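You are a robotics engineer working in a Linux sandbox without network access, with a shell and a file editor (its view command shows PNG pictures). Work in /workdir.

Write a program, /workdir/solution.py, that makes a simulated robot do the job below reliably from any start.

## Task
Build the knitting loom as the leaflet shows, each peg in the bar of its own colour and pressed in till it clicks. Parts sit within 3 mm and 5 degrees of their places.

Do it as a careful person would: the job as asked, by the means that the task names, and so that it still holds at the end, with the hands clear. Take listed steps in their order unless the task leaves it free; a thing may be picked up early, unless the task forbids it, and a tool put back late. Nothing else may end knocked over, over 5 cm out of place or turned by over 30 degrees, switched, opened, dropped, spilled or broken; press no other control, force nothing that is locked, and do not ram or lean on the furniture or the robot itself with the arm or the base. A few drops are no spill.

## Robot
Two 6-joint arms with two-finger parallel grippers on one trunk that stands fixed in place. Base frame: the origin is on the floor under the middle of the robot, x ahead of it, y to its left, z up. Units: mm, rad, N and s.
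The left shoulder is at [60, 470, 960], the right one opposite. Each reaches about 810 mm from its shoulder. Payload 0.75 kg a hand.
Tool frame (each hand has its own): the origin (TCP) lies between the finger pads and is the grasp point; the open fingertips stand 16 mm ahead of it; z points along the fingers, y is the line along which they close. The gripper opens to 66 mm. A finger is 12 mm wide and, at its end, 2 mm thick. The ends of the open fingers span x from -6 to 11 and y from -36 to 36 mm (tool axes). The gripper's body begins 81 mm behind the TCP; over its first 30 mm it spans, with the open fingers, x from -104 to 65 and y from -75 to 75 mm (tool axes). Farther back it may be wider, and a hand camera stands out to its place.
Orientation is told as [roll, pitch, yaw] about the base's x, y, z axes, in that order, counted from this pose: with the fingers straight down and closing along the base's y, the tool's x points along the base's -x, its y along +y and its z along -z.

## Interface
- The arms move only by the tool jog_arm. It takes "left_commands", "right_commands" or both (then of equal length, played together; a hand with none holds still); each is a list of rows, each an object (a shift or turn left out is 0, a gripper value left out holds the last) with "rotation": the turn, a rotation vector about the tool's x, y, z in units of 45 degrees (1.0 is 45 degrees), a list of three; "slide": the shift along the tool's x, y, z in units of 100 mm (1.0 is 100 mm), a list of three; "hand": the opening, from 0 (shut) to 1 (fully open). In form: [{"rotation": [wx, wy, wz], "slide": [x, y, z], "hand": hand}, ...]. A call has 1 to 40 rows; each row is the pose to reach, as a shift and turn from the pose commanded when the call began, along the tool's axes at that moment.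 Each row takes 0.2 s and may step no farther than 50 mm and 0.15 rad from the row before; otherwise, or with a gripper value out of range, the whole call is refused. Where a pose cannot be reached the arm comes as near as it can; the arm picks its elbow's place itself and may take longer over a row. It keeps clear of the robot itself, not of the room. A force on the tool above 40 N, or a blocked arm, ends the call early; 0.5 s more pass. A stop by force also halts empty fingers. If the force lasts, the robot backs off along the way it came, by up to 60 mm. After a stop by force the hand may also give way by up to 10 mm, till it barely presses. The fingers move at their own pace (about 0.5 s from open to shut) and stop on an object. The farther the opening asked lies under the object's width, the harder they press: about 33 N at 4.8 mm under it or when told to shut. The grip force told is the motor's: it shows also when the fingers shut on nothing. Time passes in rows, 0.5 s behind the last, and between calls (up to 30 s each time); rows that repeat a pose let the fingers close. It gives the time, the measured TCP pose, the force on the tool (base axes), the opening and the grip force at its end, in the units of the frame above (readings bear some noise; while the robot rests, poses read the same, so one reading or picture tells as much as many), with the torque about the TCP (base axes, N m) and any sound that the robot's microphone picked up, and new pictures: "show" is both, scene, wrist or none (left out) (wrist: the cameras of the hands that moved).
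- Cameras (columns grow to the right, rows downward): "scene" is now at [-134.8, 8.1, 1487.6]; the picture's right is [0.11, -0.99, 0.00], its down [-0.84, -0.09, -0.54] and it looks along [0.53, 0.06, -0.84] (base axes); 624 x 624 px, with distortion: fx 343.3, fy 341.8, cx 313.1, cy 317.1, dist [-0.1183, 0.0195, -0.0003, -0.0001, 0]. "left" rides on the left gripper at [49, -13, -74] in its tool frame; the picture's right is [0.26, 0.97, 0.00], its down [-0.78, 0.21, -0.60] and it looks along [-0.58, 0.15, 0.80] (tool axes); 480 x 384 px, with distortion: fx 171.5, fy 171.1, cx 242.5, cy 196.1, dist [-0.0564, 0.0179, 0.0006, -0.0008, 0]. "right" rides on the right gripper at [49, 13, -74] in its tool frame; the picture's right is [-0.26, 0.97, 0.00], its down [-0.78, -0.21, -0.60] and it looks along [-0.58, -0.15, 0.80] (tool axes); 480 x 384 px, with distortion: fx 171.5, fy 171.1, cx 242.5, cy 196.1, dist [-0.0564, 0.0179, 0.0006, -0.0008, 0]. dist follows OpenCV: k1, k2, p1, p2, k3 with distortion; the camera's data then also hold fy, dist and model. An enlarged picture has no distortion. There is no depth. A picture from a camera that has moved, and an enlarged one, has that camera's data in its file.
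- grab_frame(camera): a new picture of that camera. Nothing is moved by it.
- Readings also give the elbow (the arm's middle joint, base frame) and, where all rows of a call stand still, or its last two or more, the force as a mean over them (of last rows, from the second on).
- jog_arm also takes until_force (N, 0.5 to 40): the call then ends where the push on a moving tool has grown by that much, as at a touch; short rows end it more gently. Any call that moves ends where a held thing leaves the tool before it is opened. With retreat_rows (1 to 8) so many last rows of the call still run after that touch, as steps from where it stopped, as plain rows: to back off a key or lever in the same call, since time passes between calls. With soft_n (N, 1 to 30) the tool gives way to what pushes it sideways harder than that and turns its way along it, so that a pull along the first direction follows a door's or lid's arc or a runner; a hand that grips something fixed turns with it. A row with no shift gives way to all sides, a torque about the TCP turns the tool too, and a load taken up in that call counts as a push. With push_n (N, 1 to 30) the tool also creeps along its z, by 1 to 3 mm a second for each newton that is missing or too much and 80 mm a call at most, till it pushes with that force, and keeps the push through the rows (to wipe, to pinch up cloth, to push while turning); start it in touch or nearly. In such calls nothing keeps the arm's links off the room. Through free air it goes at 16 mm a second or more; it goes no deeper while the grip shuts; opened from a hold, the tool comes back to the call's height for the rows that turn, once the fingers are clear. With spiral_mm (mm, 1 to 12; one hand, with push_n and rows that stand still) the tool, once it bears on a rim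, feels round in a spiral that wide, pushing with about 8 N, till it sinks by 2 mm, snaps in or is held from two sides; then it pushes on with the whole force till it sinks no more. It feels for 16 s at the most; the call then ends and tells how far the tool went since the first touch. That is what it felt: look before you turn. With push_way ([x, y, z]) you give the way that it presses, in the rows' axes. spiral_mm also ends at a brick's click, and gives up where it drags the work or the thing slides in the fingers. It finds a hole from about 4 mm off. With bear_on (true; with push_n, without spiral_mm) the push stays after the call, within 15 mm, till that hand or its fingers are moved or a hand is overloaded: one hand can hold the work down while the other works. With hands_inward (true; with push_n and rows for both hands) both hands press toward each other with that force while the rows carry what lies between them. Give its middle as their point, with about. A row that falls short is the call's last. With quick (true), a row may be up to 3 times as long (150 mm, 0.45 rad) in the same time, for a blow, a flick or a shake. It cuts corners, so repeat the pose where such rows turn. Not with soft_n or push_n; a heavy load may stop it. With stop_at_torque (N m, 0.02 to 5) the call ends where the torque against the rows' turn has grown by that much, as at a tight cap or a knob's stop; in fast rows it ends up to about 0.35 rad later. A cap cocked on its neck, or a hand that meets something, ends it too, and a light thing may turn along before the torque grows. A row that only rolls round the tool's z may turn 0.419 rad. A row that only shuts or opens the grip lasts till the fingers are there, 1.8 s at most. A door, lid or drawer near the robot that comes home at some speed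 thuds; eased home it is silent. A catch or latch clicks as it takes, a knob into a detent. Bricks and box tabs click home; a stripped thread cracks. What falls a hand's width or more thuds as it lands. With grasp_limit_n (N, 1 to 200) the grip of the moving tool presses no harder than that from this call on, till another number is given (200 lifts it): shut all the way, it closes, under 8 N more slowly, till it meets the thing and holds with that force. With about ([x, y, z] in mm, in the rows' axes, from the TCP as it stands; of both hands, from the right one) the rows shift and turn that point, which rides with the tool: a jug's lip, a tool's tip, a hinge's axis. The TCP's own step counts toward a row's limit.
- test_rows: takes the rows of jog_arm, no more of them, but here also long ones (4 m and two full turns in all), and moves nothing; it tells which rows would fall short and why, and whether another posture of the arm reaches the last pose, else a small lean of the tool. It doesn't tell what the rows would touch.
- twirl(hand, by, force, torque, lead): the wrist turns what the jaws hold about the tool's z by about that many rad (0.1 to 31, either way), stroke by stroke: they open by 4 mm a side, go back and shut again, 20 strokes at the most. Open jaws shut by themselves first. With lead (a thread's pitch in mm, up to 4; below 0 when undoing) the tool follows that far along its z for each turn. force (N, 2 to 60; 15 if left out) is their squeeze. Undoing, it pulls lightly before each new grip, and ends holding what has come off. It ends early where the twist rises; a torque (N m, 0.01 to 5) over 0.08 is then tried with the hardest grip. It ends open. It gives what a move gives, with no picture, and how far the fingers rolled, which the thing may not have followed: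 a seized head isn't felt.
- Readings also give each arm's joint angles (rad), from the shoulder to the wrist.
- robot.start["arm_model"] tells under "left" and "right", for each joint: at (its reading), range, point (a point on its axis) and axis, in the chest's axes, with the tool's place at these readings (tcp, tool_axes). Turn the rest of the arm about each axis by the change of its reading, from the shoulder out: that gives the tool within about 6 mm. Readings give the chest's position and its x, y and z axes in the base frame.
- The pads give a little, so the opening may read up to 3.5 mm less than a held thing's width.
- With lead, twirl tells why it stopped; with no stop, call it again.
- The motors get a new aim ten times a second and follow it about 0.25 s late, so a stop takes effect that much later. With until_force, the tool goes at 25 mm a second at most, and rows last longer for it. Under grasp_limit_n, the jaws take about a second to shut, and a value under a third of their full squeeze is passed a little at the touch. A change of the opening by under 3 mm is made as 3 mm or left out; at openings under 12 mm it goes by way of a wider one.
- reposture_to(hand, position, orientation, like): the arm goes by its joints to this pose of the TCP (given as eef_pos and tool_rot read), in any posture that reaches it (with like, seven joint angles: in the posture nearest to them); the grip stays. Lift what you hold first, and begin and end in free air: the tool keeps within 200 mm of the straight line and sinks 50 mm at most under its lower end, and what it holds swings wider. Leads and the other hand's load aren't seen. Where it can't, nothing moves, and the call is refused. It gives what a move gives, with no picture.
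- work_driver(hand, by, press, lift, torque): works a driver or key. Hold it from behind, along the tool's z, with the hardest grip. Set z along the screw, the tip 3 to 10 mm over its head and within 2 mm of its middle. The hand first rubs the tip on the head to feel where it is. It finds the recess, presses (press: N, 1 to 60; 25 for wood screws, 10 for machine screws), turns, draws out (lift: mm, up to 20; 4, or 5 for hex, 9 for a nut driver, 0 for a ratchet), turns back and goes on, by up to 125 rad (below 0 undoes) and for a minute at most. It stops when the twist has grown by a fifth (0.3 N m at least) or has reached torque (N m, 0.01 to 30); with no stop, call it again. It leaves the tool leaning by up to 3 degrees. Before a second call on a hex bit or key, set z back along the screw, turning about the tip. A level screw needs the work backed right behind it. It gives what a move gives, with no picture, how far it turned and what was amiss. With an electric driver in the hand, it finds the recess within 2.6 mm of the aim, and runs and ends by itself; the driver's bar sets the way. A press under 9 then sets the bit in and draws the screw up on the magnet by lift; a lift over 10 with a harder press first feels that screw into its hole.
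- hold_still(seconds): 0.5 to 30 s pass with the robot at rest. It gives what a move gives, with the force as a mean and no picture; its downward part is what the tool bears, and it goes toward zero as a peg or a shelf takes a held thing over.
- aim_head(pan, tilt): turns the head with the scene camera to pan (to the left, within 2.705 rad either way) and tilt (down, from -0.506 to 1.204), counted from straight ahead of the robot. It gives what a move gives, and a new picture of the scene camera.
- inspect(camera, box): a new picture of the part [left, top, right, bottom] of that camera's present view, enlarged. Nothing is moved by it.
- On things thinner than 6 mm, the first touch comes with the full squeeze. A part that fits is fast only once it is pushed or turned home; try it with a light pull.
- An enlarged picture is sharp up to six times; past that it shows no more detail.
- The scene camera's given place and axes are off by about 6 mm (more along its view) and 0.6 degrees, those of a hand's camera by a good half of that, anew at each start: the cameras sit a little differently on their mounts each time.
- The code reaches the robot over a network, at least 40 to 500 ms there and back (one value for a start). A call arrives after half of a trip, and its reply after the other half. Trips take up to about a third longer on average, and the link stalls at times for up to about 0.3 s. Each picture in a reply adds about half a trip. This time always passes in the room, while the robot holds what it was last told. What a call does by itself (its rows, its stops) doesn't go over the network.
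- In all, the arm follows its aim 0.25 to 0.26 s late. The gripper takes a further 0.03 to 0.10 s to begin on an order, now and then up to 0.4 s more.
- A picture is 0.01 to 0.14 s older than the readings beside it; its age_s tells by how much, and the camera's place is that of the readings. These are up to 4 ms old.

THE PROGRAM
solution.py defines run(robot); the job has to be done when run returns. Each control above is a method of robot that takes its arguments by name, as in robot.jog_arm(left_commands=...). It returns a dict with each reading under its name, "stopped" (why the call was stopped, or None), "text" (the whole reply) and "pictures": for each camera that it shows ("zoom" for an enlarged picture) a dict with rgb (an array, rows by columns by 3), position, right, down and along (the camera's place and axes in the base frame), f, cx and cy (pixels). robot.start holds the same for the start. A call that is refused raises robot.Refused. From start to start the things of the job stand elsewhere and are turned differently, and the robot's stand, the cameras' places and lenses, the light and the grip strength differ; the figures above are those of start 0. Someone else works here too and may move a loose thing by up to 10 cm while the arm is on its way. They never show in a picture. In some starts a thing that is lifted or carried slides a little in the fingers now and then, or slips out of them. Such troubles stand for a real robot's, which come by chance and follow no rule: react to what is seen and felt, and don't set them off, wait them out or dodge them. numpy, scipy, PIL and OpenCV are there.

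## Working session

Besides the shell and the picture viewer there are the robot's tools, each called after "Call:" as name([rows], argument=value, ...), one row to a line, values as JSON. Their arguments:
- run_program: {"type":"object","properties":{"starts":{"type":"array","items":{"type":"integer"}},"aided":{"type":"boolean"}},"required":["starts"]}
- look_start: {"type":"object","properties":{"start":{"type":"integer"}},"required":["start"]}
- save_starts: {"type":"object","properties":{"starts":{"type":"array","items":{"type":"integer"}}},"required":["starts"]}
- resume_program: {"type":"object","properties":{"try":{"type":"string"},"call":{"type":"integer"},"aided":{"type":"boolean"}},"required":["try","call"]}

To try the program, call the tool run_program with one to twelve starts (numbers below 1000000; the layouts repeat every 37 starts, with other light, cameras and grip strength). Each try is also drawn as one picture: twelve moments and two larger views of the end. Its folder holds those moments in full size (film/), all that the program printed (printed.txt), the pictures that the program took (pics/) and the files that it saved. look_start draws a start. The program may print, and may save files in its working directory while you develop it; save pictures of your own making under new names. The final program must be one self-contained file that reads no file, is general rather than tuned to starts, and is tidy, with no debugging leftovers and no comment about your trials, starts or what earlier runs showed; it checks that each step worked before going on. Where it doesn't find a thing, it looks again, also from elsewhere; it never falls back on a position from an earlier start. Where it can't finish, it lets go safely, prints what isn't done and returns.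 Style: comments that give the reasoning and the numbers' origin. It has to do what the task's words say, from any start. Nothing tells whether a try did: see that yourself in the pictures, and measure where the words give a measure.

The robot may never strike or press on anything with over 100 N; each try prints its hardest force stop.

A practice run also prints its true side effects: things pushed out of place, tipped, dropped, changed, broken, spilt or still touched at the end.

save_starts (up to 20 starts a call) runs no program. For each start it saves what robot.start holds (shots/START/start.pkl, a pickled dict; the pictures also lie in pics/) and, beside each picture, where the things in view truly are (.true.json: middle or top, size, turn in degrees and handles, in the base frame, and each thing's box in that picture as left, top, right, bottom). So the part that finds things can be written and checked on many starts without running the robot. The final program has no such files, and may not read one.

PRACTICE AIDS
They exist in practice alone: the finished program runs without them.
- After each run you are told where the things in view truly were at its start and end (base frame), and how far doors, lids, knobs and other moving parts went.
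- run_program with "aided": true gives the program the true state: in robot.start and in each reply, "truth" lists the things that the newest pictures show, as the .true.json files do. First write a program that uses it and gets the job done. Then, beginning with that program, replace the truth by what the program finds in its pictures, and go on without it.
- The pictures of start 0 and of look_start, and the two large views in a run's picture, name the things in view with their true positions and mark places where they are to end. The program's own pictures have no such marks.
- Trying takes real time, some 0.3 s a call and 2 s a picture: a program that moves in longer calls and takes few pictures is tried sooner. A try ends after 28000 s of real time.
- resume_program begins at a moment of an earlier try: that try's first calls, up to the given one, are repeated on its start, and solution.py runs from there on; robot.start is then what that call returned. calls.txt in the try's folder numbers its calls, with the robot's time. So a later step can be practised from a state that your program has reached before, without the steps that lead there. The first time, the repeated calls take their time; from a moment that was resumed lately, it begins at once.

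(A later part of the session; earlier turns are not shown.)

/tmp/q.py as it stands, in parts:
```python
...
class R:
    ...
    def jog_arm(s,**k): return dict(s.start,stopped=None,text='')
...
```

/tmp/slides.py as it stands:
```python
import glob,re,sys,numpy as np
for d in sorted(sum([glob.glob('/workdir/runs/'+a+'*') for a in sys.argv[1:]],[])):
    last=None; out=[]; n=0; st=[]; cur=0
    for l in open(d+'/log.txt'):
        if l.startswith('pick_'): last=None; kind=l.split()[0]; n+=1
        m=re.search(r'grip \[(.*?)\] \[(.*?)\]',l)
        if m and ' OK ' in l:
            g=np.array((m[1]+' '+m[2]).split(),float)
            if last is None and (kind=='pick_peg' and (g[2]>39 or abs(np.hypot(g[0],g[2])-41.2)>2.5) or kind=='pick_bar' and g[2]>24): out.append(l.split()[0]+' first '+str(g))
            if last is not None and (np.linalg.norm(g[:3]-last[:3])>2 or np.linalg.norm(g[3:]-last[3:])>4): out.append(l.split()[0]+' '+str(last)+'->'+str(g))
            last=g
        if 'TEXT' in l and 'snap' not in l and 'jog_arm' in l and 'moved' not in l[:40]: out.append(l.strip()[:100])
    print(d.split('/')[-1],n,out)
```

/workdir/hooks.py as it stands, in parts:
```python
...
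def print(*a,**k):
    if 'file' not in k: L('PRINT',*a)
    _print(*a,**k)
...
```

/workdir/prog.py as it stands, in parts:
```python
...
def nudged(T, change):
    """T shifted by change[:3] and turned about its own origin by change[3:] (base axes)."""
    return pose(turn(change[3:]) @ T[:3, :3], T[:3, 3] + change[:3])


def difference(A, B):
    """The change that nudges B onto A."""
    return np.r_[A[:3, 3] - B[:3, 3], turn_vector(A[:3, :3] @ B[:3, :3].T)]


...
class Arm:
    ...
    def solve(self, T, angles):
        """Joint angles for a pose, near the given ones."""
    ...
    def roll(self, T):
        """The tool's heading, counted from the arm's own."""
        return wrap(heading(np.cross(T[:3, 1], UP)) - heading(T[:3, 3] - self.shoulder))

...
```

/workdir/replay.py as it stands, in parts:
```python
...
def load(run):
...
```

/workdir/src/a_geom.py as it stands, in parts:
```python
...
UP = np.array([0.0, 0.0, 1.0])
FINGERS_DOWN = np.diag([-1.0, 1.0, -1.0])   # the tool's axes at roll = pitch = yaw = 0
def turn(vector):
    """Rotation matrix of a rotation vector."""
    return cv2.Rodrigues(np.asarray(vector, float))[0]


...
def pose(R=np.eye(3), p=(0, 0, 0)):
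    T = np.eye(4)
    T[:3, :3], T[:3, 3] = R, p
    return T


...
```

View /workdir/m.png

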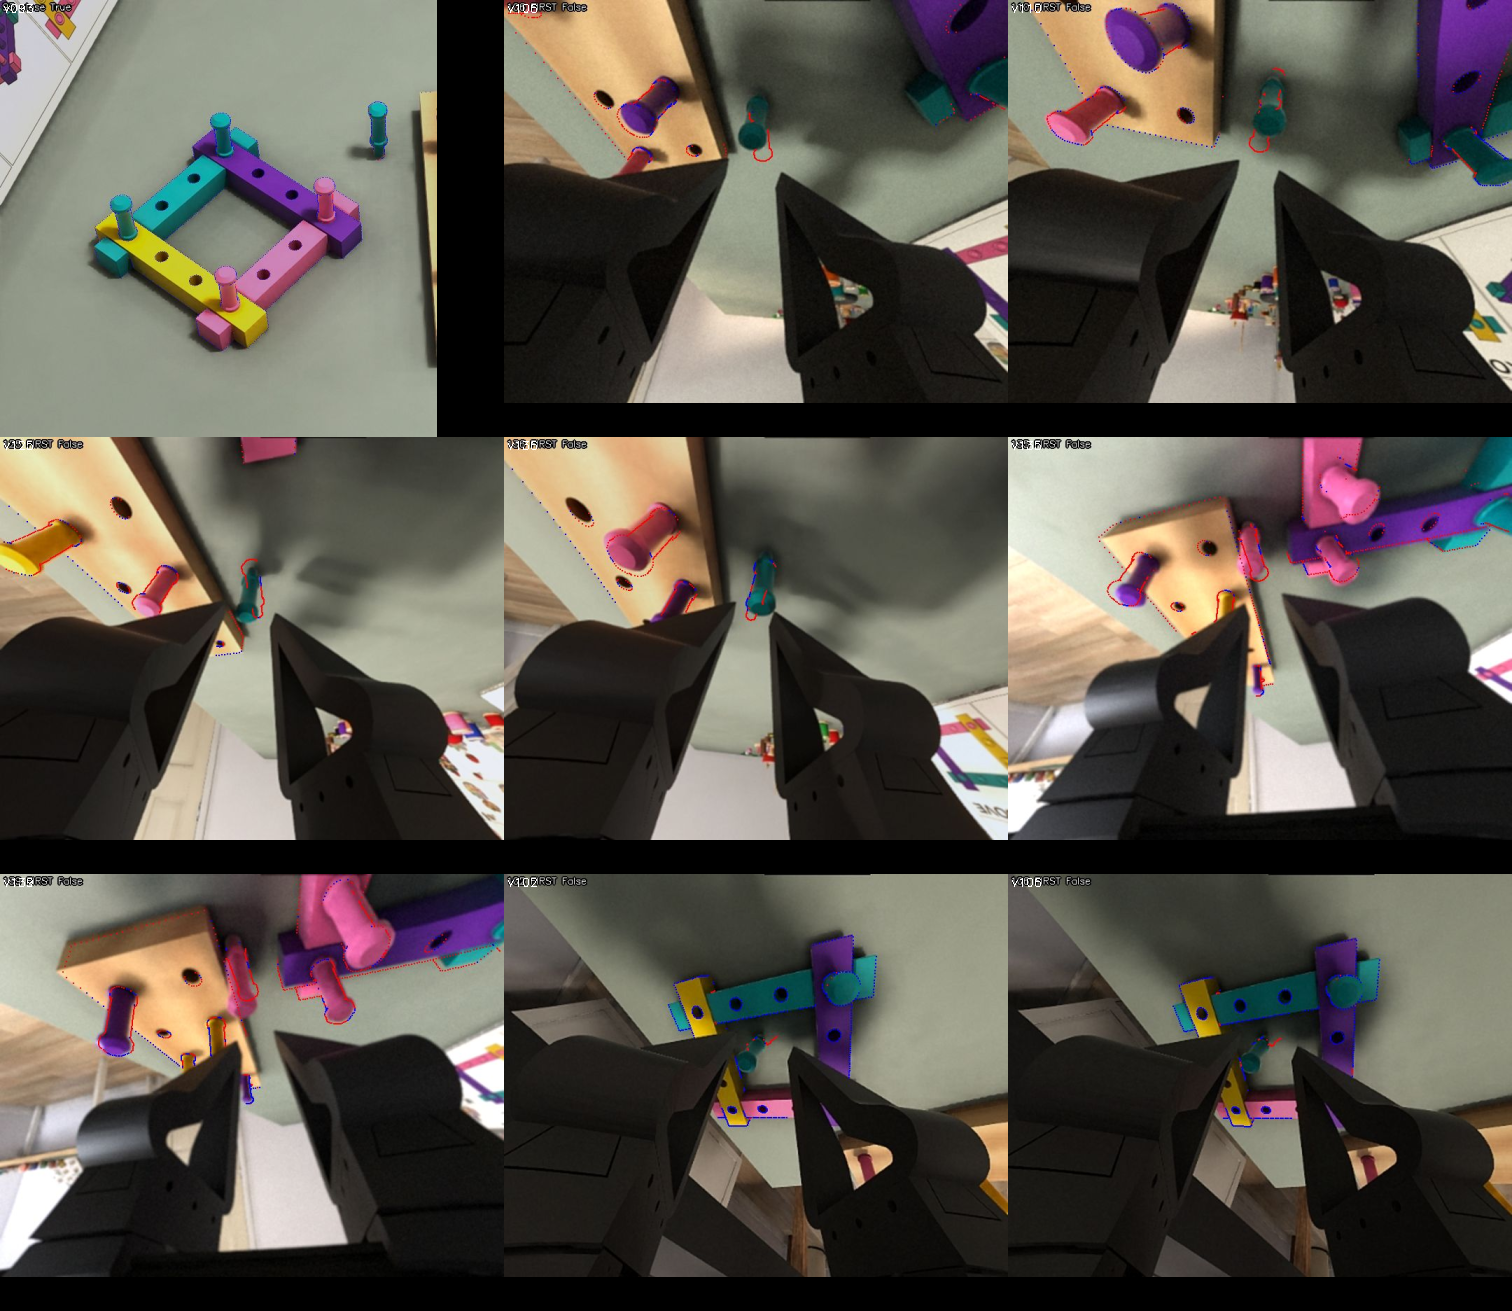

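```bash
cd /workdir; ls -d runs/0[2-3]* | wc -l; grep -l 'left the tool' runs/*/log.txt; grep -h -B6 'left the tool' runs/0{2,3}*/log.txt | grep -v '^ v\|miss' | cut -c1-200 | head -40; cat slides.py
```

```text
65
runs/034_start76/log.txt
      choose_bar_grasp left [ 3.  0. 20.] z[ 0.  0. -1.] y[0. 1. 0.] True strain 0.0 
   TEXT 87 jog_arm stopped in row 7 (left hand): the held thing left the tool; the commanded pose is now the measured one
   KEYS {'stopped in row 7 (left hand)': 'the held thing left the tool; the commanded pose is now the measured one'}
PRINT Looking again: stopped in row 7 (left hand): the held thing left the tool; the commanded pose is now the measured one.
import sys,glob,re
import numpy as np
for d in sorted(sum([glob.glob('/workdir/runs/'+a+'*') for a in sys.argv[1:]],[])):
    last=None; out=[]
    try: lines=open(d+'/log.txt').readlines()
    except: continue
    for l in lines:
        if l.startswith(('pick_peg','pick_bar')): last=None
        m=re.search(r'grip \[(.*?)\] \[(.*?)\]',l)
        if m and ' OK ' in l:
            g=np.array((m[1]+' '+m[2]).split(),float)
            if last is not None and (np.linalg.norm((g-last)[:3])>2 or np.linalg.norm((g-last)[3:])>3.5): out.append('%s %s %s'%(l[1:5],'peg' if 'peg' in l else 'bar',(g-last).round(1)))
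            last=g
    if out: print(d[14:],*out,sep=' | ')
```

```bash
cd /workdir; W=170; sed -n 316,400p runs/034_start83/log.txt | cut -c1-$W
```

```text
 v128 c351 h close z OK [ 0.7 -3.  -1.1 -1.   0.6  0.4] tealbarb 1330:0.92 racka 1199:0.90 tealpegp 175:0.85  
 v129 c352 h close z OK [ 0.4 -3.  -0.4 -1.2  0.8  0.4] tealbarb 1234:0.92 racka 214:0.66 tealpegp 176:0.92  
      check_pegs 1.0/0.58 0.1/0.84 -0.0/0.84 -0.1/0.91 
pick_peg c352 t578 (1, 1, 15.0, 45.0)
      choose_peg right [568.82 -20.22] yaw 1.26 off 0.54 tilt 0.72 
      locate [14.9  8.5  3.6  0.6 -1.5  2.2] (2.8s)
 v130 c357 r wide w OK [16.2  7.4  3.5  1.  -1.8  2.3] racka 428:0.89  
 v131 c359 r close z OK [16.2  7.6  3.1  0.8 -1.6  2.3] tealpegp 121:0.98  
      miss 0.32 h25.3 a0.3 F[2. 1. 4.] w20.9 lag[-0.2 -3.5 -8.2] 
 v132 c361 r close z OK [16.3  7.4  2.6  0.8 -1.5  2.3] tealpegp 133:0.99  
      miss 1.04 h-2.8 a0.8 F[-4. -3.  4.] w20.9 lag[-0.2 -3.5 -8.2] 
 v133 c364 r close z OK [16.3  7.4  2.7  0.8 -1.5  2.3] tealpegp 105:0.98  grip [24.6 -0.2 31.2] [-37.   0. -44.]
insert c364 t601 right teal bar
 v134 c367 r wide w OK [13.6  7.7  2.8  0.1 -0.6  2.5] tealbarb 539:0.89 tealpegp 104:0.96  grip [24.8 -0.3 31.5] [-36.   0. -44.]
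 v135 c369 r close z OK [13.6  7.5  2.8 -0.  -0.6  2.5] tealbarb 435:0.98 tealpegp 95:0.97  grip [24.8 -0.1 31. ] [-37.   0. -44.]
      miss 2.03 h33.7 a0.5 F[3. 5. 2.] w9.0 lag[-0.1 -1.8 -3.7] 
 v136 c371 r close z OK [13.6  7.5  2.7 -0.1 -0.6  2.5] tealbarb 441:0.98 tealpegp 97:0.98  grip [24.8 -0.1 30.9] [-36.   0. -44.]
      miss 1.78 h23.3 a0.3 F[-0.  0.  2.] w9.0 lag[-0.8 -2.3 -5.9] 
 v137 c373 r close z OK [13.7  7.4  3.  -0.1 -0.6  2.5] tealbarb 430:0.99 tealpegp 98:0.97  grip [24.8 -0.  30.7] [-36.   0. -44.]
      miss 1.06 h20.6 a0.3 F[1. 4. 4.] w9.0 lag[-0.5 -2.9 -6.5] 
 v138 c375 r close z OK [13.7  7.5  3.  -0.  -0.6  2.5] tealbarb 411:0.98 tealpegp 97:0.98  grip [24.8 -0.  30.6] [-36.   0. -44.]
      miss 1.33 h19.5 a0.2 F[2. 4. 3.] w9.0 lag[-0.9 -3.5 -6.7] 
 v139 c377 r close z OK [13.6  7.5  3.2 -0.  -0.6  2.5] tealbarb 407:0.98 tealpegp 96:0.98  grip [24.8  0.  30.7] [-36.   0. -44.]
      miss 0.97 h19.0 a0.4 F[-0.  2.  3.] w9.0 lag[-1.  -2.8 -6.6] 
 v140 c379 r close z OK [13.7  7.4  2.9 -0.1 -0.6  2.5] tealbarb 415:0.98 tealpegp 98:0.90  grip [24.8  0.  30.6] [-36.   0. -44.]
      miss 0.85 h19.7 a0.3 F[2. 2. 4.] w9.0 lag[-1.2 -2.7 -7.1] 
 v141 c381 r close z OK [13.1  7.1  2.9  0.  -0.5  2.5] tealbarb 350:0.95  grip [24.4 -0.4 31. ] [-37.   0. -44.]
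      miss 0.82 h10.4 a0.2 F[ -6. -10.   7.] w9.0 lag[-1.2 -2.7 -7.1] 
   TEXT 382 jog_arm heard: snap
      press 16 snap F[-3.7 -5.8 19.3] (11.8s)
pick_peg c385 t640 (1, 1, -15.0, 45.0)
      choose_socket left tilt 0.93 cost 0.6 [-90.  19.] 
      choose_socket right tilt 0.93 cost 0.2 [-54. -19.] 
      choose_pinch left tilt 0.93 open 27 z[ 0.41  0.41 -0.81] strain 0.8 effort 1.3 (0.4s)
      locate [12.4 16.2  1.8 -0.6  0.6  2.2] (4.9s)
 v142 c391 l wide w OK [12.6 16.7  2.7 -1.   0.8  2.3] tealpegp 178:0.79  
 v143 c393 l close z OK [12.8 16.8  1.8 -1.1  0.6  2.2] tealpegp 181:0.92  
      miss 3.73 h50.4 a0.1 F[-0. -2.  3.] w27.7 lag[ -2.8   6.9 -22.1] 
 v144 c395 l close z OK [12.9 17.1  1.5 -1.2  0.6  2.2] tealpegp 182:0.93  
      miss 5.43 h48.5 a0.2 F[ 1. -2.  3.] w27.7 lag[ -3.4   9.6 -33.5] 
 v145 c397 l close z OK [12.8 17.3  1.8 -1.2  0.5  2.1] tealpegp 182:0.93  
      miss 5.38 h41.1 a0.3 F[ 0. -2.  2.] w27.7 lag[ -4.3  12.2 -41. ] 
 v146 c399 l close z OK [12.9 17.2  1.6 -1.2  0.5  2.1] tealpegp 180:0.96  
      miss 4.14 h36.5 a0.3 F[-1. -2.  4.] w27.7 lag[ -5.   14.1 -46.3] 
 v147 c401 l close z OK [13.  17.2  1.5 -1.2  0.5  2.1] tealpegp 182:0.90  
      miss 3.93 h36.2 a0.3 F[ 0. -0.  2.] w27.7 lag[ -5.8  15.9 -51.4] 
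 v148 c403 l close z OK [13.  17.2  1.6 -1.2  0.5  2. ] tealpegp 182:0.89  
      miss 2.82 h35.0 a0.4 F[ 1. -6.  2.] w27.7 lag[ -6.4  17.3 -55.9] 
 v149 c405 l close z OK [12.9 17.2  1.6 -1.2  0.5  2. ] tealpegp 181:0.86  
      miss 2.62 h34.8 a0.4 F[ 1. -4.  1.] w27.7 lag[ -6.9  18.5 -60.2] 
 v150 c407 l close z OK [12.9 17.2  1.6 -1.2  0.5  2. ] tealpegp 182:0.91  
      miss 2.48 h34.6 a0.4 F[ 1. -4.  0.] w27.7 lag[ -7.4  19.6 -64.5] 
 v151 c409 l close z OK [13.  17.2  1.6 -1.2  0.5  2. ] tealpegp 182:0.93  
      miss 2.38 h34.3 a0.5 F[ 0. -3.  1.] w27.7 lag[ -7.9  20.7 -68.7] 
 v152 c411 l close z OK [13.  17.2  1.6 -1.2  0.5  2. ] tealpegp 181:0.93  
      miss 2.24 h34.1 a0.5 F[ 1. -2.  2.] w27.7 lag[ -8.4  21.7 -72.7] 
PRINT Looking again: the hand does not settle.
survey c411 t680
 v153 c414 h wide z OK [ 0.7 -3.3 -0.5 -1.3  0.7  0.3] tealbarb 1425:0.90 racka 1094:0.87 tealpegp 179:0.87  
 v154 c415 h close z OK [ 0.3 -3.3  0.3 -1.3  1.   0.3] tealbarb 1336:0.91 racka 166:0.60 tealpegp 179:0.88 ODD racka 166:0.60 
      check_pegs 1.6/0.46 0.1/0.86 -0.1/0.87 -0.1/0.86 0.2/0.91 
pick_peg c415 t688 (1, 1, -15.0, 45.0)
      choose_socket left tilt 0.93 cost 1.0 [-90.  19.] 
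      choose_socket right tilt 0.93 cost 0.2 [-54. -19.] 
      choose_pinch left tilt 0.92 open 34 z[ 0.25  0.52 -0.81] strain 2.6 effort 2.6 (0.5s)
      locate [12.3 16.6  3.9 -0.8  0.6  1.8] (5.4s)
 v155 c420 l wide w OK [11.8 15.7  2.5 -0.6  0.3  2. ] tealpegp 171:0.79  
 v156 c422 l close z OK [11.7 15.9  2.3 -0.8  0.4  2. ] tealpegp 180:0.93  
      miss 1.88 h29.6 a0.8 F[ 2. -3.  3.] w33.8 lag[ -9.8  25.1 -79.7] 
 v157 c424 l close z OK [11.7 16.   2.1 -0.8  0.4  2. ] tealpegp 178:0.95  
      miss 2.27 h23.8 a0.2 F[ 1. -6.  1.] w33.8 lag[-10.7  24.5 -78.7] 
 v158 c426 l close z OK [11.8 16.   1.9 -0.8  0.4  2. ] tealpegp 181:0.94  
      miss 1.97 h23.1 a0.2 F[ 3. -6.  1.] w33.8 lag[-10.   23.7 -77.3] 
 v159 c428 l close z OK [11.8 15.9  1.9 -0.9  0.4  2. ] tealpegp 179:0.94  
      miss 1.44 h25.1 a0.2 F[ 2. -7.  1.] w33.8 lag[ -9.7  23.  -76.9] 
 v160 c430 l close z OK [11.7 16.   2.1 -0.9  0.3  2. ] tealpegp 169:0.88  
      miss 2.31 h4.2 a0.3 F[-4. 13.  5.] w33.8 lag[ -9.7  23.  -76.9] 
 v161 c432 l close z OK [11.6 16.   2.1 -1.   0.3  2. ] tealpegp 177:0.90  
 v162 c435 l close z NO [11.6 16.   2.1 -1.   0.3  2. ] tealpegp 120:0.08  grip [25.5  0.  32.3] [-46.   0. -35.]
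 v163 c436 l wide w OK [11.6 15.9  2.1 -1.   0.3  2. ] tealpegp 126:0.96 ODD tealbarb 919:0.04 pinkbarb 185:0.01 yellowbb 192:0.02 purplebb 201:0.02 grip [30.7  1.3 33. ]
 v164 c437 l close z OK [11.6 15.9  2.1 -1.   0.3  2. ] tealpegp 133:0.99 ODD pinkbarb 162:0.01 yellowbb 63:0.03 grip [30.5  1.7 34.1] [-45.  -2. -35.]
      choose_socket left tilt 0.91 cost 1.2 [-90.  19.] 
insert c437 t724 left rack
 v165 c440 l wide w OK [16.5 16.3  1.  -1.   0.3  2.5] racka 880:0.90 tealpegp 126:0.99 ODD purplebb 111:0.01 grip [30.3  1.5 34.6] [-45.  -2. -36.]
 v166 c442 l close z OK [16.5 16.1  1.1 -1.1  0.3  2.5] racka 650:0.92 tealpegp 115:0.98  grip [30.4  1.6 33.5] [-45.  -2. -36.]
```

```bash
cd /workdir; python3 slides.py 03 02 | cut -c1-220; cat /tmp/plan.py | head -30; cat replay.py; sed -n 390,394p runs/034_start83/calls.txt | cut -c1-300; ls runs/034_start83 | grep -v '^v[0-9]'
```

```text
022_start0 | v045 bar [-0.7  0.  -0.5  6.   1.   0. ]
022_start17 | v265 bar [0.2 0.  2.5 0.  0.  0. ] | v355 bar [-0.5  0.1 -0.2  5.   0.   0. ] | v356 bar [ 0.4  0.3 -0.1 -4.   0.   0. ]
024_start17 | v014 bar [-0.1  0.2  2.   1.  -1.   0. ]
025_start6 | v014 bar [ 0.1  0.   2.4 -1.   0.   0. ] | v048 bar [ 0.1 -0.7 -2.5  2.   1.  -1. ]
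026_start12 | v050 bar [-0.7  0.  -0.7  4.   0.  -1. ] | v056 bar [-0.6  0.  -0.8  4.   0.  -1. ]
026_start9 | v176 bar [-1.  -0.5  0.6  3.   1.  -2. ]
032_start12 | v280 peg [-0.6 -0.5  2.   1.   0.  -1. ] | v309 peg [-0.5 -0.4  2.   1.   0.   0. ] | v319 peg [-0.5 -0.4  1.9  1.   0.   0. ] | v378 bar [-2.  -0.4 -0.5  3.   1.  -2. ]
033_start10 | v125 peg [-1.5 -0.4  0.4  3.   0.  -2. ]
033_start11 | v126 bar [-0.1 -0.1  2.5  0.   0.   0. ]
033_start17 | v040 bar [0.2 0.  2.  1.  0.  0. ]
033_start38 | v086 bar [-0.7 -0.6 -1.9  1.   1.  -1. ]
033_start44 | v032 bar [0.  0.  2.4 0.  0.  0. ] | v049 bar [ 0.9 -0.3 -0.3 -4.   0.   0. ]
033_start5 | v080 bar [0.4 0.  2.1 0.  0.  0. ]
033_start53 | v151 bar [-4.4 -2.3 -4.4  7.  -1.  -3. ]
034_start75 | v076 bar [ 1.8 -0.1  2.5 -3.   0.   2. ]
034_start76 | v179 peg [-0.1  0.2  1.5  2.  -0.  -3. ]
034_start77 | v174 peg [ 3.6  0.8 -8.  -7.  -2.  14. ] | v178 peg [-0.3 -1.3 -8.5 -3.   2.  17. ] | v191 peg [  1.5   0.6 -10.8   3.   -1.   23. ] | v194 peg [-0.2  0.  -6.4  3.  -1.   7. ] | v196 peg [-1.8  0.1 -1.9  1.
034_start80 | v130 peg [ 0.5 -0.1 -2.7 -2.   0.   4. ]
exec(open('/workdir/prog.py').read()); exec(open('/workdir/dbg.py').read())
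import io,zlib,sys
class Refused(Exception): pass
class Upk(pickle.Unpickler):
    def persistent_load(s,k): return None if k in('spy','big') else globals()[k]
def state(run,k):
    fs=sorted(glob.glob(f'/workdir/runs/{run}/st/*.z'),key=lambda f:int(os.path.basename(f)[:-2]))
    b=Upk(io.BytesIO(zlib.decompress(open(fs[k],'rb').read()))).load()
    for p in b.bench.parts: p.__dict__.setdefault('perched',False)
    b.__dict__.pop('placed',0); b.bench.__dict__.setdefault('left',210)
    return b
rng=np.random.default_rng(1)
for run in('033_start0','033_start17','033_start10','033_start44'):
  for k in(-12,-9,-5,-1):
    b=state(run,k); B=b.bench
    for h in B.hands: h.error*=0
    holes=next(filter(None,(b.holes_left([p]) for p in PEG_PANELS))); hole=max(holes,key=lambda hole:np.linalg.norm(b.seat(hole)-b.hands[1].arm.shoulder))
    peg=[p for p in B.pegs if p.colour==hole[0] and p.host is B.rack][0]; peg.host=None
    out=[]
    for i in range(3):
        while True:
            peg.T=flat(rng.uniform(290,600),rng.uniform(-110,200),rng.uniform(0,7))@LYING
            if min(o.distance(apply(peg.T,np.outer([0,15,30,47],UP))).min() for o in B.parts if o is not peg)>6: break
        t=time.time()
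        try:
            hand,grasp,op=choose_pinch(B,peg,b.seat(hole)); s='%s t%.1f e%.0f'%(hand.side[0],tilt_of(inverse(grasp)),effort(B,hand,peg.T@grasp,peg,FingerShape(op).surface()))
            hand.held,hand.grip=peg,squared(inverse(grasp)); c,slot=choose_socket(B,hand,hand.grip,b.seat(hole),peg); s+=' c%.0f'%c
            if c>16:
                T=choose_peg_aside(B,hand,b.seat(hole)); s+=' >%s'%T[:2,3].round(); peg.T=T; hand.held=None
                hand,grasp,op=choose_pinch(B,peg,b.seat(hole)); s+=' %s t%.1f e%.0f'%(hand.side[0],tilt_of(inverse(grasp)),effort(B,hand,peg.T@grasp,peg))
import sys,pickle,glob
exec(open('/workdir/prog.py').read()); exec(open('/workdir/dbg.py').read())
SH={c:bar_shape(c) for c in NAMES}; RK=rack_shape(); PG=PegShape()
def load(run):
    d=glob.glob('/workdir/runs/'+run+'*')[0] if not run.startswith('/') else run; S=[]; f=open(d+'/states.pkl','rb')
    while True:
        try: S.append(pickle.load(f))
        except EOFError: break
    calls=[int(l.split()[0]) for l in open(d+'/calls.txt') if l.split()[0].isdigit() and l.split()[3] in('grab_frame','inspect','aim_head')]
    pics=[p for p in sorted(glob.glob(d+'/pics/*.png'),key=lambda p:int(os.path.basename(p).split('_')[0])) if '/000_' not in p]
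    m=dict(zip(calls[-len(pics):],pics))
    for s in S: s['pic']=m.get(s['call'])
    return S
def after(s):
    v=View(loadpic(s['pic']),s['gain']); v.T=s['T']; parts=[]
    for n,c,T,fo,held in s['parts']:
        p=Part(PG if 'peg' in n else SH[c] if 'bar' in n else RK,T); p.colour=c; p.focus,p.isheld=fo,held; parts.append(p)
    return v,parts,[Part(FingerShape(s['opening']),s['pose'])] if s['opening'] else []
PAL=np.array([(128,128,128),(160,160,0),(200,120,255),(0,230,230),(200,0,130),(60,110,170),(0,0,0),(255,255,255)],np.uint8)
def lab(v,sc=1.5): return cv2.resize(PAL[v.labels],None,fx=sc,fy=sc,interpolation=cv2.INTER_NEAREST)
def before(s):
    q=s['pre']; b=Bench(); P=[]
    for n,c,T,h in q['parts']:
        p=Part(PG if 'peg' in n else SH[c] if 'bar' in n else RK,T); p.colour=c; P.append(p)
        if 'peg' in n: b.pegs.append(p)
        elif 'bar' in n: b.bars[c]=p
        else: b.rack=p
    for p,(n,c,T,h) in zip(P,q['parts']): p.host=P[h] if h>=0 else None
    for side,h in zip(('left','right'),q['held']):
        hand=Hand.__new__(Hand); hand.side=side; hand.held=P[h] if h>=0 else None; b.hands.append(hand)
    eye=b.hands[q['side']=='right'] if q['side'] else Head(None)
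    eye.__dict__.update({k:(x.copy() if hasattr(x,'copy') else x) for k,x in q['eye'].items()})
    v=View(loadpic(s['pic']),s['gain']); v.T=q['T']
    return b,eye,v,[P[i] for i in q['focus']],q['look']
390 658.6 s jog_arm
391 658.7 s grab_frame
392 661.1 s jog_arm
393 661.2 s inspect
394 664.0 s jog_arm
calls.txt
film
film.png
log.txt
pics
printed.txt
solution.py
st
states.pkl
```

```bash
cd /workdir; for s in 80 77 74; do echo == $s; grep -n 'settle\|choose_pinch\|choose_socket\|^insert\|^lay\|knows\|choose_peg_aside' runs/034_start$s/log.txt | awk -F: '$1>300' | cut -c1-130 | tail -32; done;  grep -h -B2 'does not settle' runs/034_start{80,77,74}/log.txt | grep miss
```

```text
== 80
387:      choose_socket left tilt 0.93 cost 0.4 [-18.  19.] 
388:      choose_socket right tilt 0.93 cost 0.6 [ 54. -19.] 
389:      choose_pinch left tilt 0.93 open 21 z[ 0.4   0.42 -0.81] strain 0.0 effort 0.0 (0.4s)
411:PRINT Looking again: the hand does not settle.
417:      choose_socket left tilt 0.93 cost 0.9 [-18.  19.] 
418:      choose_socket right tilt 0.93 cost 1.1 [ 18. -19.] 
419:      choose_pinch left tilt 0.93 open 21 z[ 0.39  0.43 -0.81] strain 0.0 effort 0.0 (0.4s)
442:PRINT Looking again: the hand does not settle.
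465:      choose_socket left tilt 0.93 cost 1.0 [-18.  19.] 
466:      choose_socket right tilt 0.93 cost 0.8 [ 54. -19.] 
467:      choose_pinch left tilt 0.93 open 21 z[ 0.39  0.43 -0.81] strain 0.0 effort 0.0 (0.4s)
490:PRINT Looking again: the hand does not settle.
496:      choose_socket left tilt 0.93 cost 0.9 [-18.  19.] 
497:      choose_socket right tilt 0.93 cost 1.1 [ 54. -19.] 
498:      choose_pinch left tilt 0.93 open 21 z[ 0.39  0.43 -0.81] strain 0.0 effort 0.0 (0.4s)
521:PRINT Looking again: the hand does not settle.
527:      choose_socket left tilt 0.93 cost 3.4 [-18.  19.] 
528:      choose_socket right tilt 0.93 cost 1.4 [ 54. -19.] 
529:      choose_pinch left tilt 0.93 open 21 z[ 0.39  0.43 -0.81] strain 0.0 effort 0.0 (0.4s)
552:PRINT Looking again: the hand does not settle.
558:      choose_socket left tilt 0.93 cost 10.6 None 
559:      choose_socket right tilt 0.93 cost 1.0 [-54. -19.] 
560:      choose_pinch left tilt 0.93 open 27 z[ 0.52  0.27 -0.81] strain 0.0 effort 0.0 (0.3s)
583:PRINT Looking again: the hand does not settle.
589:      choose_socket left tilt 0.93 cost inf None 
590:      choose_socket right tilt 0.93 cost 0.7 [ 54. -19.] 
591:      choose_pinch right tilt -0.95 open 27 z[ 0.22  0.52 -0.83] strain 4.2 effort 12.9 (0.4s)
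599:      choose_socket right tilt -0.92 cost inf None 
600:      choose_socket left tilt 0.93 cost inf None 
601:      choose_socket right tilt 0.93 cost 1.1 [ 54. -19.] 
602:      choose_peg_aside [325.9  -53.07 745.6 ] axis [-0.92  0.38  0.02] (1.4s)
603:lay c611 t1242 right
== 77
432:      choose_socket left tilt 0.93 cost 1.2 [-90.  19.] 
433:      choose_socket right tilt 0.93 cost 0.5 [-90.  19.] 
434:      choose_peg_aside [361.9  205.07 745.6 ] axis [-0.92 -0.38  0.02] (1.4s)
435:lay c473 t785 left
475:      choose_socket left tilt 2.22 cost inf None 
476:      choose_socket left tilt 0.93 cost 1.5 [18. 19.] 
477:      choose_socket right tilt 0.93 cost 1.0 [-90.  19.] 
478:      choose_peg_aside [304.3 172.  745.6] axis [1.   0.   0.02] (1.9s)
479:lay c518 t856 left
511:      choose_socket left tilt 0.93 cost 1.1 [-18.  19.] 
512:      choose_socket right tilt 0.93 cost 0.5 [-90.  19.] 
513:      choose_pinch left tilt 0.93 open 21 z[-0.58 -0.01 -0.81] strain 0.0 effort 0.0 (0.4s)
525:      choose_socket left tilt 0.97 cost 1.3 [18. 19.] 
526:insert c570 t945 left rack
567:      choose_socket left tilt 1.08 cost 0.6 [-18.  19.] 
568:insert c616 t1016 left rack
569:PRINT Looking again: the hand's camera knows nothing that it sees.
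574:      choose_socket left tilt 1.08 cost 1.2 [18. 19.] 
575:insert c622 t1028 left rack
576:PRINT Looking again: the hand's camera knows nothing that it sees.
581:      choose_socket left tilt 1.08 cost 0.6 [18. 19.] 
582:insert c628 t1039 left rack
583:PRINT Looking again: the hand's camera knows nothing that it sees.
588:      choose_socket left tilt 1.08 cost 0.8 [-18.  19.] 
589:insert c634 t1051 left rack
590:PRINT Looking again: the hand's camera knows nothing that it sees.
595:      choose_socket left tilt 1.08 cost 0.6 [-18.  19.] 
596:insert c640 t1063 left rack
597:PRINT Looking again: the hand's camera knows nothing that it sees.
602:      choose_socket left tilt 1.08 cost 0.8 [-18.  19.] 
603:insert c646 t1074 left rack
604:PRINT Looking again: the hand's camera knows nothing that it sees.
== 74
303:      choose_socket left tilt 0.93 cost 0.0 None 
304:      choose_socket right tilt 0.93 cost 0.6 [-54. -19.] 
305:      choose_pinch right tilt 0.93 open 21 z[-0.41  0.41 -0.81] strain 0.0 effort 0.0 (0.4s)
314:      choose_socket right tilt 0.95 cost 0.6 [-54. -19.] 
315:insert c357 t691 right rack
335:insert c382 t743 right teal bar
359:insert c411 t800 right teal bar
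377:insert c434 t844 right teal bar
397:insert c459 t893 right teal bar
415:insert c482 t938 right teal bar
433:insert c505 t983 right teal bar
455:insert c528 t1029 right teal bar
466:      choose_socket left tilt 0.93 cost 0.8 [-90.  19.] 
467:      choose_socket right tilt 0.93 cost 0.0 [-90. -19.] 
468:      choose_pinch left tilt 1.85 open 21 z[ 0.25 -0.16 -0.96] strain 0.7 effort 0.7 (0.5s)
476:      choose_socket left tilt 1.87 cost inf None 
477:      choose_socket left tilt 0.93 cost 0.9 [-90.  19.] 
478:      choose_socket right tilt 0.93 cost 0.0 [-90. -19.] 
479:      choose_peg_aside [287.24 -27.24 745.6 ] axis [ 0.71 -0.71  0.02] (1.4s)
480:lay c554 t1085 left
491:      choose_socket left tilt 0.93 cost 0.9 [-90.  19.] (0.6s)
492:      choose_socket right tilt 0.93 cost 0.0 [-90. -19.] (0.3s)
493:      choose_pinch right tilt 0.93 open 21 z[-0.41  0.41 -0.81] strain 0.0 effort 0.0 (1.0s)
500:      choose_socket right tilt 0.94 cost 0.0 [-90. -19.] 
501:insert c577 t1131 right rack
526:PRINT Looking again: the hand's camera knows nothing that it sees.
533:PRINT Looking again: the hand's camera knows nothing that it sees.
540:PRINT Looking again: the hand's camera knows nothing that it sees.
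573:PRINT Looking again: the hand does not settle.
609:insert c680 t1307 left teal bar
      miss 5.74 h23.9 a0.3 F[ 1. -3.  3.] w8.5 lag[ -21.1   27.9 -100.4] 
      miss 3.09 h36.6 a0.3 F[ 1. -5.  1.] w20.6 lag[ -37.3   53.4 -188.2] 
      miss 4.24 h36.5 a0.2 F[ 2. -6. -1.] w20.6 lag[ -51.7   77.6 -261.1] 
      miss 3.30 h35.4 a0.1 F[ 2. -8. -1.] w20.8 lag[ -62.3   90.4 -310.9] 
      miss 1.67 h32.8 a0.5 F[ 4. -8. -3.] w20.8 lag[ -73.4  102.  -361.1] 
      miss 2.14 h34.8 a0.4 F[ 2. -8. -3.] w20.8 lag[ -83.5  113.  -408.2] 
      miss 14.47 h52.0 a0.1 F[ 3. -9. -4.] w26.8 lag[-120.8  207.8 -556.3] 
      miss 3.43 h25.6 a1.5 F[-1. -0. 19.] w10.4 lag[ -2.1  10.9 -32.1] 
      miss 9.42 h51.5 a2.7 F[ 1. -0. -7.] w20.7 lag[ -23.5  -86.3 -120.1] 
```

```bash
cd /workdir; cat > /tmp/st.py <<'E'
exec(open('/workdir/prog.py').read()); exec(open('/workdir/dbg.py').read())
import io,zlib,sys
class Upk(pickle.Unpickler):
    def persistent_load(s,k): return None if k in('spy','big') else globals()[k]
def calls(run): return sorted(int(os.path.basename(f)[:-2]) for f in glob.glob(f'/workdir/runs/{run}/st/*.z'))
def state(run,c):
    b=Upk(io.BytesIO(zlib.decompress(open(f'/workdir/runs/{run}/st/{c}.z','rb').read()))).load()
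    return b
def states(run):
    S=[]; f=open(f'/workdir/runs/{run}/states.pkl','rb')
    while True:
        try: S.append(pickle.load(f))
        except EOFError: return S
E
cat > /tmp/a.py <<'E'
exec(open('/tmp/st.py').read())
import pickle
st=pickle.load(open(glob.glob('/workdir/shots/*/start.pkl')[0],'rb')); print(st['arm_model']['left'])
for run,vs in(('034_start83',(142,143,152,156,160,161)),('034_start80',(140,150,160)),('034_start74',(120,130,200,205,210)),('034_start77',(215,))):
    b=state(run,calls(run)[-1]); S=states(run)
    for v in vs:
        s=S[v-1]; side=s['pre']['side']
        if not side: continue
        h=b.hands[side=='right']; T=s['pre']['eye']['reading']
        a=h.arm.zero
        for k in np.linspace(0,1,8): a=h.arm.solve(nudged(h.arm.tool,difference(T,h.arm.tool)*k),a)
        print(run,v,side,T[:3,3],T[:3,2],'x',T[:3,0],a,'roll %.2f'%h.arm.roll(T), 'shoulder',h.arm.shoulder)
E
python3 /tmp/a.py; sed -n 500,575p runs/034_start74/log.txt | cut -c1-150 | grep -v 'choose_socket'
```

```text
{'at': [0.89623, 0.24417, 0.0, 1.26659, -0.00175, 1.64497, 0.89343], 'range': [[-3.05433, 3.05433], [-1.81514, 1.22173], [0.0, 0.0], [0.03491, 3.10669], [-3.05433, 3.05433], [-1.8326, 2.19911], [-3.05433, 3.05433]], 'point': [[60.0, 470.0, -48.0], [60.0, 470.0, 0.0], [60.0, 470.0, 0.0], [141.4, 368.2, 276.7], [266.1, 212.3, 288.7], [328.4, 134.4, 294.7], [327.6, 135.7, 190.0]], 'axis': [[0.0, 0.0, -1.0], [0.781, 0.6246, 0.0], [0.0, 0.0, 0.0], [0.781, 0.6246, 0.0], [-0.6235, 0.7795, -0.06], [0.7809, 0.6247, 0.0018], [0.0075, -0.0122, 0.9999]], 'slides': [False, False, False, False, False, False, False], 'tcp': [327.0, 136.8, 95.0], 'tool_axes': [[-1.0, 0.0019, 0.0067], [0.002, 0.9999, 0.0122], [-0.0067, 0.0122, -0.9999]]}
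insert c577 t1131 right rack
 v206 c580 r wide w OK [-6.8 11.6 -0.8  0.6  0.1  0.1] racka 409:0.98 yellowpp 108:0.98  grip [29.3 -0.6 28.2] [-46.   1. -34.]
 v207 c582 r close z OK [-6.7 11.6 -1.1  0.6  0.1  0.1] racka 397:0.88 yellowpp 103:0.98  grip [29.1 -0.4 28.1] [-46.   1. -35.]
      miss 0.87 h32.0 a0.5 F[1. 3. 4.] w9.9 lag[-1.9 -5.3 -9.4] 
 v208 c584 r close z OK [-6.7 11.6 -1.4  0.6  0.1  0.1] racka 393:0.93 yellowpp 105:0.98  grip [29.1 -0.3 28. ] [-46.   1. -34.]
      miss 0.90 h18.8 a0.2 F[2. 2. 3.] w9.9 lag[-2.3 -5.5 -9.4] 
 v209 c586 r close z OK [-6.8 11.6 -1.4  0.6  0.1  0.1] racka 396:0.93 yellowpp 102:0.98  grip [29.1 -0.3 28. ] [-46.   1. -35.]
      miss 0.19 h18.9 a0.3 F[2. 2. 4.] w9.9 lag[-2.4 -5.5 -9.3] 
 v210 c588 r close z OK [-6.7 11.7 -1.4  0.6  0.1  0.1] racka 309:0.95  grip [29.2 -0.3 28. ] [-46.   1. -35.]
      miss 1.82 h4.8 a0.2 F[-1. -2.  4.] w9.9 lag[-2.4 -5.5 -9.3] 
survey c591 t1159
 v211 c593 h wide z OK [-1.1 -0.6 -3.7 -0.8  0.5 -0.3] tealbarb 1828:0.79 racka 492:0.90  
 v212 c594 h close z OK [-0.8 -0.5 -4.  -0.8  0.5 -0.3] tealbarb 1726:0.89 racka 143:0.99  
      check_pegs -0.5/0.89 -0.7/0.84 -0.8/0.64 -0.8/0.90 -0.8/0.80 -0.7/0.91 -0.4/0.76 -0.6/0.79 2.0/0.67 -0.6/0.79 -0.5/0.90 
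pick_peg c594 t1161 (3, 3, -45.0, -15.0)
      choose_peg right [401.9  -79.44] yaw 1.03 off 0.18 tilt 0.45 (0.4s)
 v213 c597 r wide w NO [-6.7 11.7 -1.4  0.6  0.1  0.1] racka 0:0.50  
 v214 c597 r FIRST w NO [-6.7 11.7 -1.4  0.6  0.1  0.1] racka 0:0.50  
PRINT Looking again: cannot make out the rack.
survey c597 t1169
 v215 c599 h wide z OK [-2.  -0.7 -2.9 -1.   0.5 -0.3] tealbarb 710:0.82 racka 390:0.90  
 v216 c600 h close z OK [-1.8 -0.6 -2.8 -1.   0.5 -0.3] tealbarb 669:0.81 racka 119:0.99  
      check_pegs -0.5/0.50 -0.8/0.78 -0.8/0.13 -0.8/0.50 -0.4/0.57 -0.7/0.50 -0.4/0.78 -0.8/0.77 0.7/0.59 -0.6/0.87 -0.5/0.50 
pick_peg c600 t1172 (3, 3, -45.0, -15.0)
      choose_peg right [402.09 -79.62] yaw 0.31 off -0.54 tilt 0.55 
PRINT Looking again: the hand's camera knows nothing that it sees.
survey c602 t1174
 v217 c605 h wide z OK [-1.4 -0.7 -3.8 -0.7  0.5 -0.2] tealbarb 1797:0.80 racka 173:0.98  
 v218 c606 h close z OK [-1.1 -0.6 -4.  -0.8  0.4 -0.2] tealbarb 1680:0.89 racka 60:0.94  
      check_pegs -0.5/0.91 -1.2/0.78 -0.8/0.67 -0.9/0.94 -1.4/0.57 -0.8/0.91 -0.4/0.77 -1.4/0.83 2.0/0.85 -0.6/0.68 -0.7/0.91 
pick_peg c606 t1178 (3, 3, -45.0, -15.0)
      choose_peg right [401.66 -79.65] yaw 1.21 off 0.36 tilt 0.55 
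PRINT Looking again: the hand's camera knows nothing that it sees.
survey c608 t1182
 v219 c610 h wide z OK [-1.7 -0.8 -3.7 -0.8  0.5 -0.2] tealbarb 1371:0.69 racka 485:0.87  
 v220 c611 h close z OK [-1.4 -0.7 -3.8 -0.8  0.5 -0.2] tealbarb 1303:0.85 racka 147:0.99  
      check_pegs -0.6/0.91 -1.0/0.52 -0.9/0.70 -1.0/0.94 -1.6/0.86 -0.9/0.95 -0.4/0.50 -1.4/0.90 2.0/0.65 -0.6/0.79 -0.7/0.92 
pick_peg c611 t1185 (3, 3, -45.0, -15.0)
      choose_peg right [401.49 -79.71] yaw 0.67 off -0.18 tilt 0.45 (0.3s)
PRINT Looking again: the hand's camera knows nothing that it sees.
survey c613 t1188
   TEXT 615 jog_arm stopped in row 3 (right hand): the force on the tool passed its limit at 40 N (the readings are from after the stop); the commande
   KEYS {'stopped in row 3 (right hand)': 'the force on the tool passed its limit at 40 N (the readings are from after the ', 'stops so far': '1, the 
PRINT Looking again: stopped in row 3 (right hand): the force on the tool passed its limit at 40 N (the readings are from after the stop); the command
survey c615 t1192
 v221 c617 h wide z OK [-1.8 -0.9 -3.8 -0.8  0.5 -0.2] tealbarb 1821:0.78 racka 490:0.87  
 v222 c618 h close z OK [-1.6 -0.8 -4.  -0.8  0.5 -0.2] tealbarb 1730:0.89 racka 149:0.99  
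      check_pegs -0.6/0.92 -1.5/0.82 -1.0/0.63 -1.0/0.93 -1.7/0.58 -1.0/0.93 -0.4/0.75 -1.7/0.81 2.1/0.67 -0.7/0.78 -0.8/0.92 
pick_peg c618 t1197 (3, 3, -45.0, -15.0)
      choose_peg right [401.31 -79.79] yaw 0.76 off -0.09 tilt 0.35 (0.3s)
      locate [-6.7 10.1 -1.3  0.6 -0.4 -0.3] (4.3s)
 v223 c623 r wide w OK [-6.6 11.1 -1.1  0.3 -0.2 -0.2] racka 491:0.88  
 v224 c625 r close z OK [-6.7 10.9 -0.8  0.2 -0.2 -0.2] yellowpp 111:0.81  
      miss 11.55 h43.6 a1.5 F[-0.  0.  4.] w20.7 lag[-18.3 -63.2 -42.6] 
 v225 c627 r close z OK [-6.6 10.9 -0.7  0.1 -0.3 -0.2] yellowpp 119:0.82  
      miss 7.87 h33.7 a1.4 F[1. 1. 4.] w20.7 lag[-21.5 -65.2 -46.7] 
 v226 c629 r close z OK [-6.7 10.9 -0.8  0.  -0.3 -0.2] yellowpp 117:0.82  
      miss 4.41 h30.5 a1.2 F[1. 2. 4.] w20.7 lag[-23.4 -66.1 -48.9] 
 v227 c631 r close z OK [-6.7 11.  -0.7 -0.  -0.3 -0.2] yellowpp 112:0.77  
      miss 5.44 h49.7 a1.4 F[1. 2. 2.] w20.7 lag[-22.7 -68.7 -60.9] 
 v228 c633 r close z OK [-6.6 11.  -0.6 -0.  -0.3 -0.2] yellowpp 111:0.69  
      miss 4.96 h43.8 a1.3 F[2. 2. 4.] w20.7 lag[-23.4 -71.  -69.8] 
 v229 c635 r close z OK [-6.8 11.  -0.5 -0.1 -0.3 -0.2] yellowpp 117:0.84  
      miss 3.08 h34.9 a1.3 F[1. 2. 4.] w20.7 lag[-24.3 -72.3 -74.2] 
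 v230 c637 r close z OK [-6.7 11.  -0.5 -0.1 -0.3 -0.2] yellowpp 113:0.73  
      miss 8.07 h51.5 a2.0 F[ 4.  6. -1.] w20.7 lag[-22.6 -76.2 -87. ] 
 v231 c639 r close z OK [-6.7 11.1 -0.6 -0.1 -0.3 -0.2] yellowpp 109:0.80  
      miss 8.03 h53.4 a1.8 F[1. 1. 4.] w20.7 lag[ -24.   -79.8 -100.8] 
 v232 c641 r close z OK [-6.8 11.  -0.4 -0.1 -0.3 -0.2] yellowpp 109:0.67  
      miss 5.91 h39.3 a1.5 F[1. 3. 4.] w20.7 lag[ -26.1  -82.  -107.4] 
 v233 c643 r close z OK [-6.7 11.  -0.4 -0.1 -0.3 -0.2] yellowpp 118:0.79  
      miss 9.42 h51.5 a2.7 F[ 1. -0. -7.] w20.7 lag[ -23.5  -86.3 -120.1] 
PRINT Looking again: the hand does not settle.
survey c643 t1246
 v234 c645 h wide z OK [-1.8 -0.9 -3.9 -0.6  0.4 -0.1] tealbarb 1823:0.78 racka 476:0.92  Traceback (most recent call last):
  File "/tmp/a.py", line 5, in <module>
    b=state(run,calls(run)[-1]); S=states(run)
  File "<string>", line 7, in state
AttributeError: Can't get attribute 'Refused' on <module '__main__' from '/tmp/a.py'>
```

```bash
cd /workdir; sed -i 's/^import io,zlib,sys/import io,zlib,sys\nclass Refused(Exception): pass/' /tmp/st.py; sed -i 's/; print(st.*$//; s/(120,130,200,205,210)/(120,130,200,205,210,213,223,224,230)/' /tmp/a.py; python3 /tmp/a.py | sed 's/shoulder.*//'; sed -n 590,616p runs/034_start74/calls.txt | tr '\n' ';'; grep -o '"position": \[[^]]*\]' runs/034_start74/pics/*right.json | tail -12
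```

```text
034_start83 142 left [307.24  22.81 801.58] [ 0.44  0.4  -0.8 ] x [0.59 0.55 0.59] [ 1.28  0.95  1.05 -0.57  1.47 -0.97] roll -1.33 
034_start83 143 left [307.62  21.3  803.62] [ 0.44  0.41 -0.8 ] x [0.6  0.53 0.6 ] [ 1.28  0.95  1.03 -0.57  1.49 -0.98] roll -1.34 
034_start83 152 left [308.04  22.75 787.61] [ 0.44  0.41 -0.8 ] x [0.6  0.53 0.6 ] [ 1.28  0.99  1.03 -0.57  1.47 -0.98] roll -1.34 
034_start83 156 left [309.89  23.47 782.49] [ 0.27  0.52 -0.81] x [0.37 0.72 0.58] [ 1.23  1.13  0.74 -0.45  1.71 -0.78] roll -0.99 
034_start83 160 left [308.26  27.01 757.17] [ 0.27  0.53 -0.8 ] x [0.37 0.71 0.6 ] [ 1.23  1.18  0.74 -0.45  1.68 -0.76] roll -0.99 
034_start83 161 left [309.13  24.91 754.01] [ 0.27  0.52 -0.81] x [0.37 0.72 0.59] [ 1.23  1.19  0.72 -0.45  1.68 -0.76] roll -0.99 
034_start80 140 left [293.37 167.7  782.58] [ 0.32  0.21 -0.93] x [0.7  0.61 0.38] [ 1.11  0.48  1.97 -0.54  0.82 -0.92] roll -1.53 
034_start80 160 left [314.25 157.57 793.07] [ 0.47  0.36 -0.81] x [0.61 0.53 0.59] [ 1.18  0.59  1.82 -0.72  1.05 -0.79] roll -1.56 
034_start74 205 right [323.03 -65.08 804.83] [-0.41  0.42 -0.81] x [-0.59  0.56  0.59] [0.75 0.69 1.56 0.74 1.05 1.08] roll -1.77 
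034_start74 210 right [404.64 -95.66 792.31] [ 0.52  0.6  -0.61] x [-0.4  -0.46 -0.79] [ 0.82  0.57  2.09 -3.21  0.44  3.18] roll 0.02 
034_start74 213 right [396.84 237.57 931.39] [ 0.17  0.99 -0.02] x [ 0.52 -0.11 -0.85] [ 1.03  1.23  0.58 -4.21  0.42  3.6 ] roll 0.29 
034_start74 223 right [419.91 -33.8  859.37] [ 0.35  0.28 -0.89] x [-0.56 -0.7  -0.44] [ 0.92  0.58  1.49 -0.18  0.63  0.16] roll -0.03 
034_start74 224 right [419.42 -84.17 833.26] [ 0.26  0.22 -0.94] x [-0.68 -0.65 -0.34] [ 0.84  0.55  1.59 -0.08  0.65  0.13] roll -0.06 
034_start74 230 right [405.53 -82.41 841.87] [ 0.24  0.21 -0.95] x [-0.69 -0.66 -0.32] [ 0.86  0.53  1.6  -0.08  0.7   0.15] roll -0.09 
034_start77 215 left [383.92  -3.96 837.53] [ 0.26 -0.36 -0.89] x [-0.5   0.74 -0.45] [ 0.97  0.63  1.47 -0.02  0.58  0.02] roll 0.00 
590 1157.0 s jog_arm;591 1159.4 s jog_arm;592 1161.1 s jog_arm;593 1161.5 s inspect;594 1162.3 s inspect;595 1166.7 s jog_arm;596 1169.1 s jog_arm;597 1169.4 s grab_frame;598 1171.7 s jog_arm;599 1172.0 s inspect;600 1172.8 s inspect;601 1174.5 s jog_arm;602 1174.8 s grab_frame;603 1176.5 s jog_arm;604 1178.3 s jog_arm;605 1178.7 s inspect;606 1179.5 s inspect;607 1182.1 s jog_arm;608 1182.4 s grab_frame;609 1184.8 s jog_arm;610 1185.1 s inspect;611 1186.0 s inspect;612 1187.9 s jog_arm;613 1188.2 s grab_frame;614 1190.0 s jog_arm;615 1191.5 s jog_arm;616 1197.3 s jog_arm;runs/034_start74/pics/587_right.json:"position": [272.7, -13.5, 884.8]
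runs/034_start74/pics/627_right.json:"position": [332.5, -58.5, 887.6]
runs/034_start74/pics/638_right.json:"position": [335.7, -151.3, 850.2]
runs/034_start74/pics/655_right.json:"position": [398.7, 161.5, 883.7]
runs/034_start74/pics/660_right.json:"position": [287.5, 215.7, 944.7]
runs/034_start74/pics/666_right.json:"position": [280.0, 232.5, 1028.1]
runs/034_start74/pics/671_right.json:"position": [199.1, 252.1, 1015.7]
runs/034_start74/pics/679_right.json:"position": [341.6, -91.1, 993.9]
runs/034_start74/pics/682_right.json:"position": [356.2, -80.4, 902.2]
runs/034_start74/pics/707_right.json:"position": [269.0, -162.6, 1054.5]
runs/034_start74/pics/710_right.json:"position": [284.3, -173.0, 971.5]
runs/034_start74/pics/724_right.json:"position": [131.9, 59.1, 1131.4]
```

```bash
cd /workdir; cp -r src /tmp/src_034; cat src/a_geom.py > solution.py; cat >> solution.py <<'E'
np.set_printoptions(suppress=True,precision=2,linewidth=170)
def run(robot):
    def rd(r):
        a,b,c=r['left_tool_rot']; return pose(turn([0,0,c])@turn([0,b,0])@turn([a,0,0])@FINGERS_DOWN,r['left_eef_pos'])
    r=robot.start; T=rd(r); print(T[:3,3],r['left_joint angles'],r['right_eef_pos'],r['left_elbow'])
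    rows=lambda d,n:[{'slide':(T[:3,:3].T@UP*d*(i+1)/n/100).tolist()} for i in range(n)]
    t=robot.test_rows(left_commands=rows(-40,4)); print({k:str(v)[:700] for k,v in t.items()})
    t=robot.test_rows(left_commands=rows(40,1)); print({k:str(v)[:500] for k,v in t.items()})
    for d in(-40,40,40,-40):
        r=robot.jog_arm(left_commands=rows(d,4)); print(d,rd(r)[:3,3],r['left_joint angles'],r['stopped'],[l for l in r['text'].split('\n') if not l.startswith(('left','right','chest'))])
E
```

```text
(no output)
```

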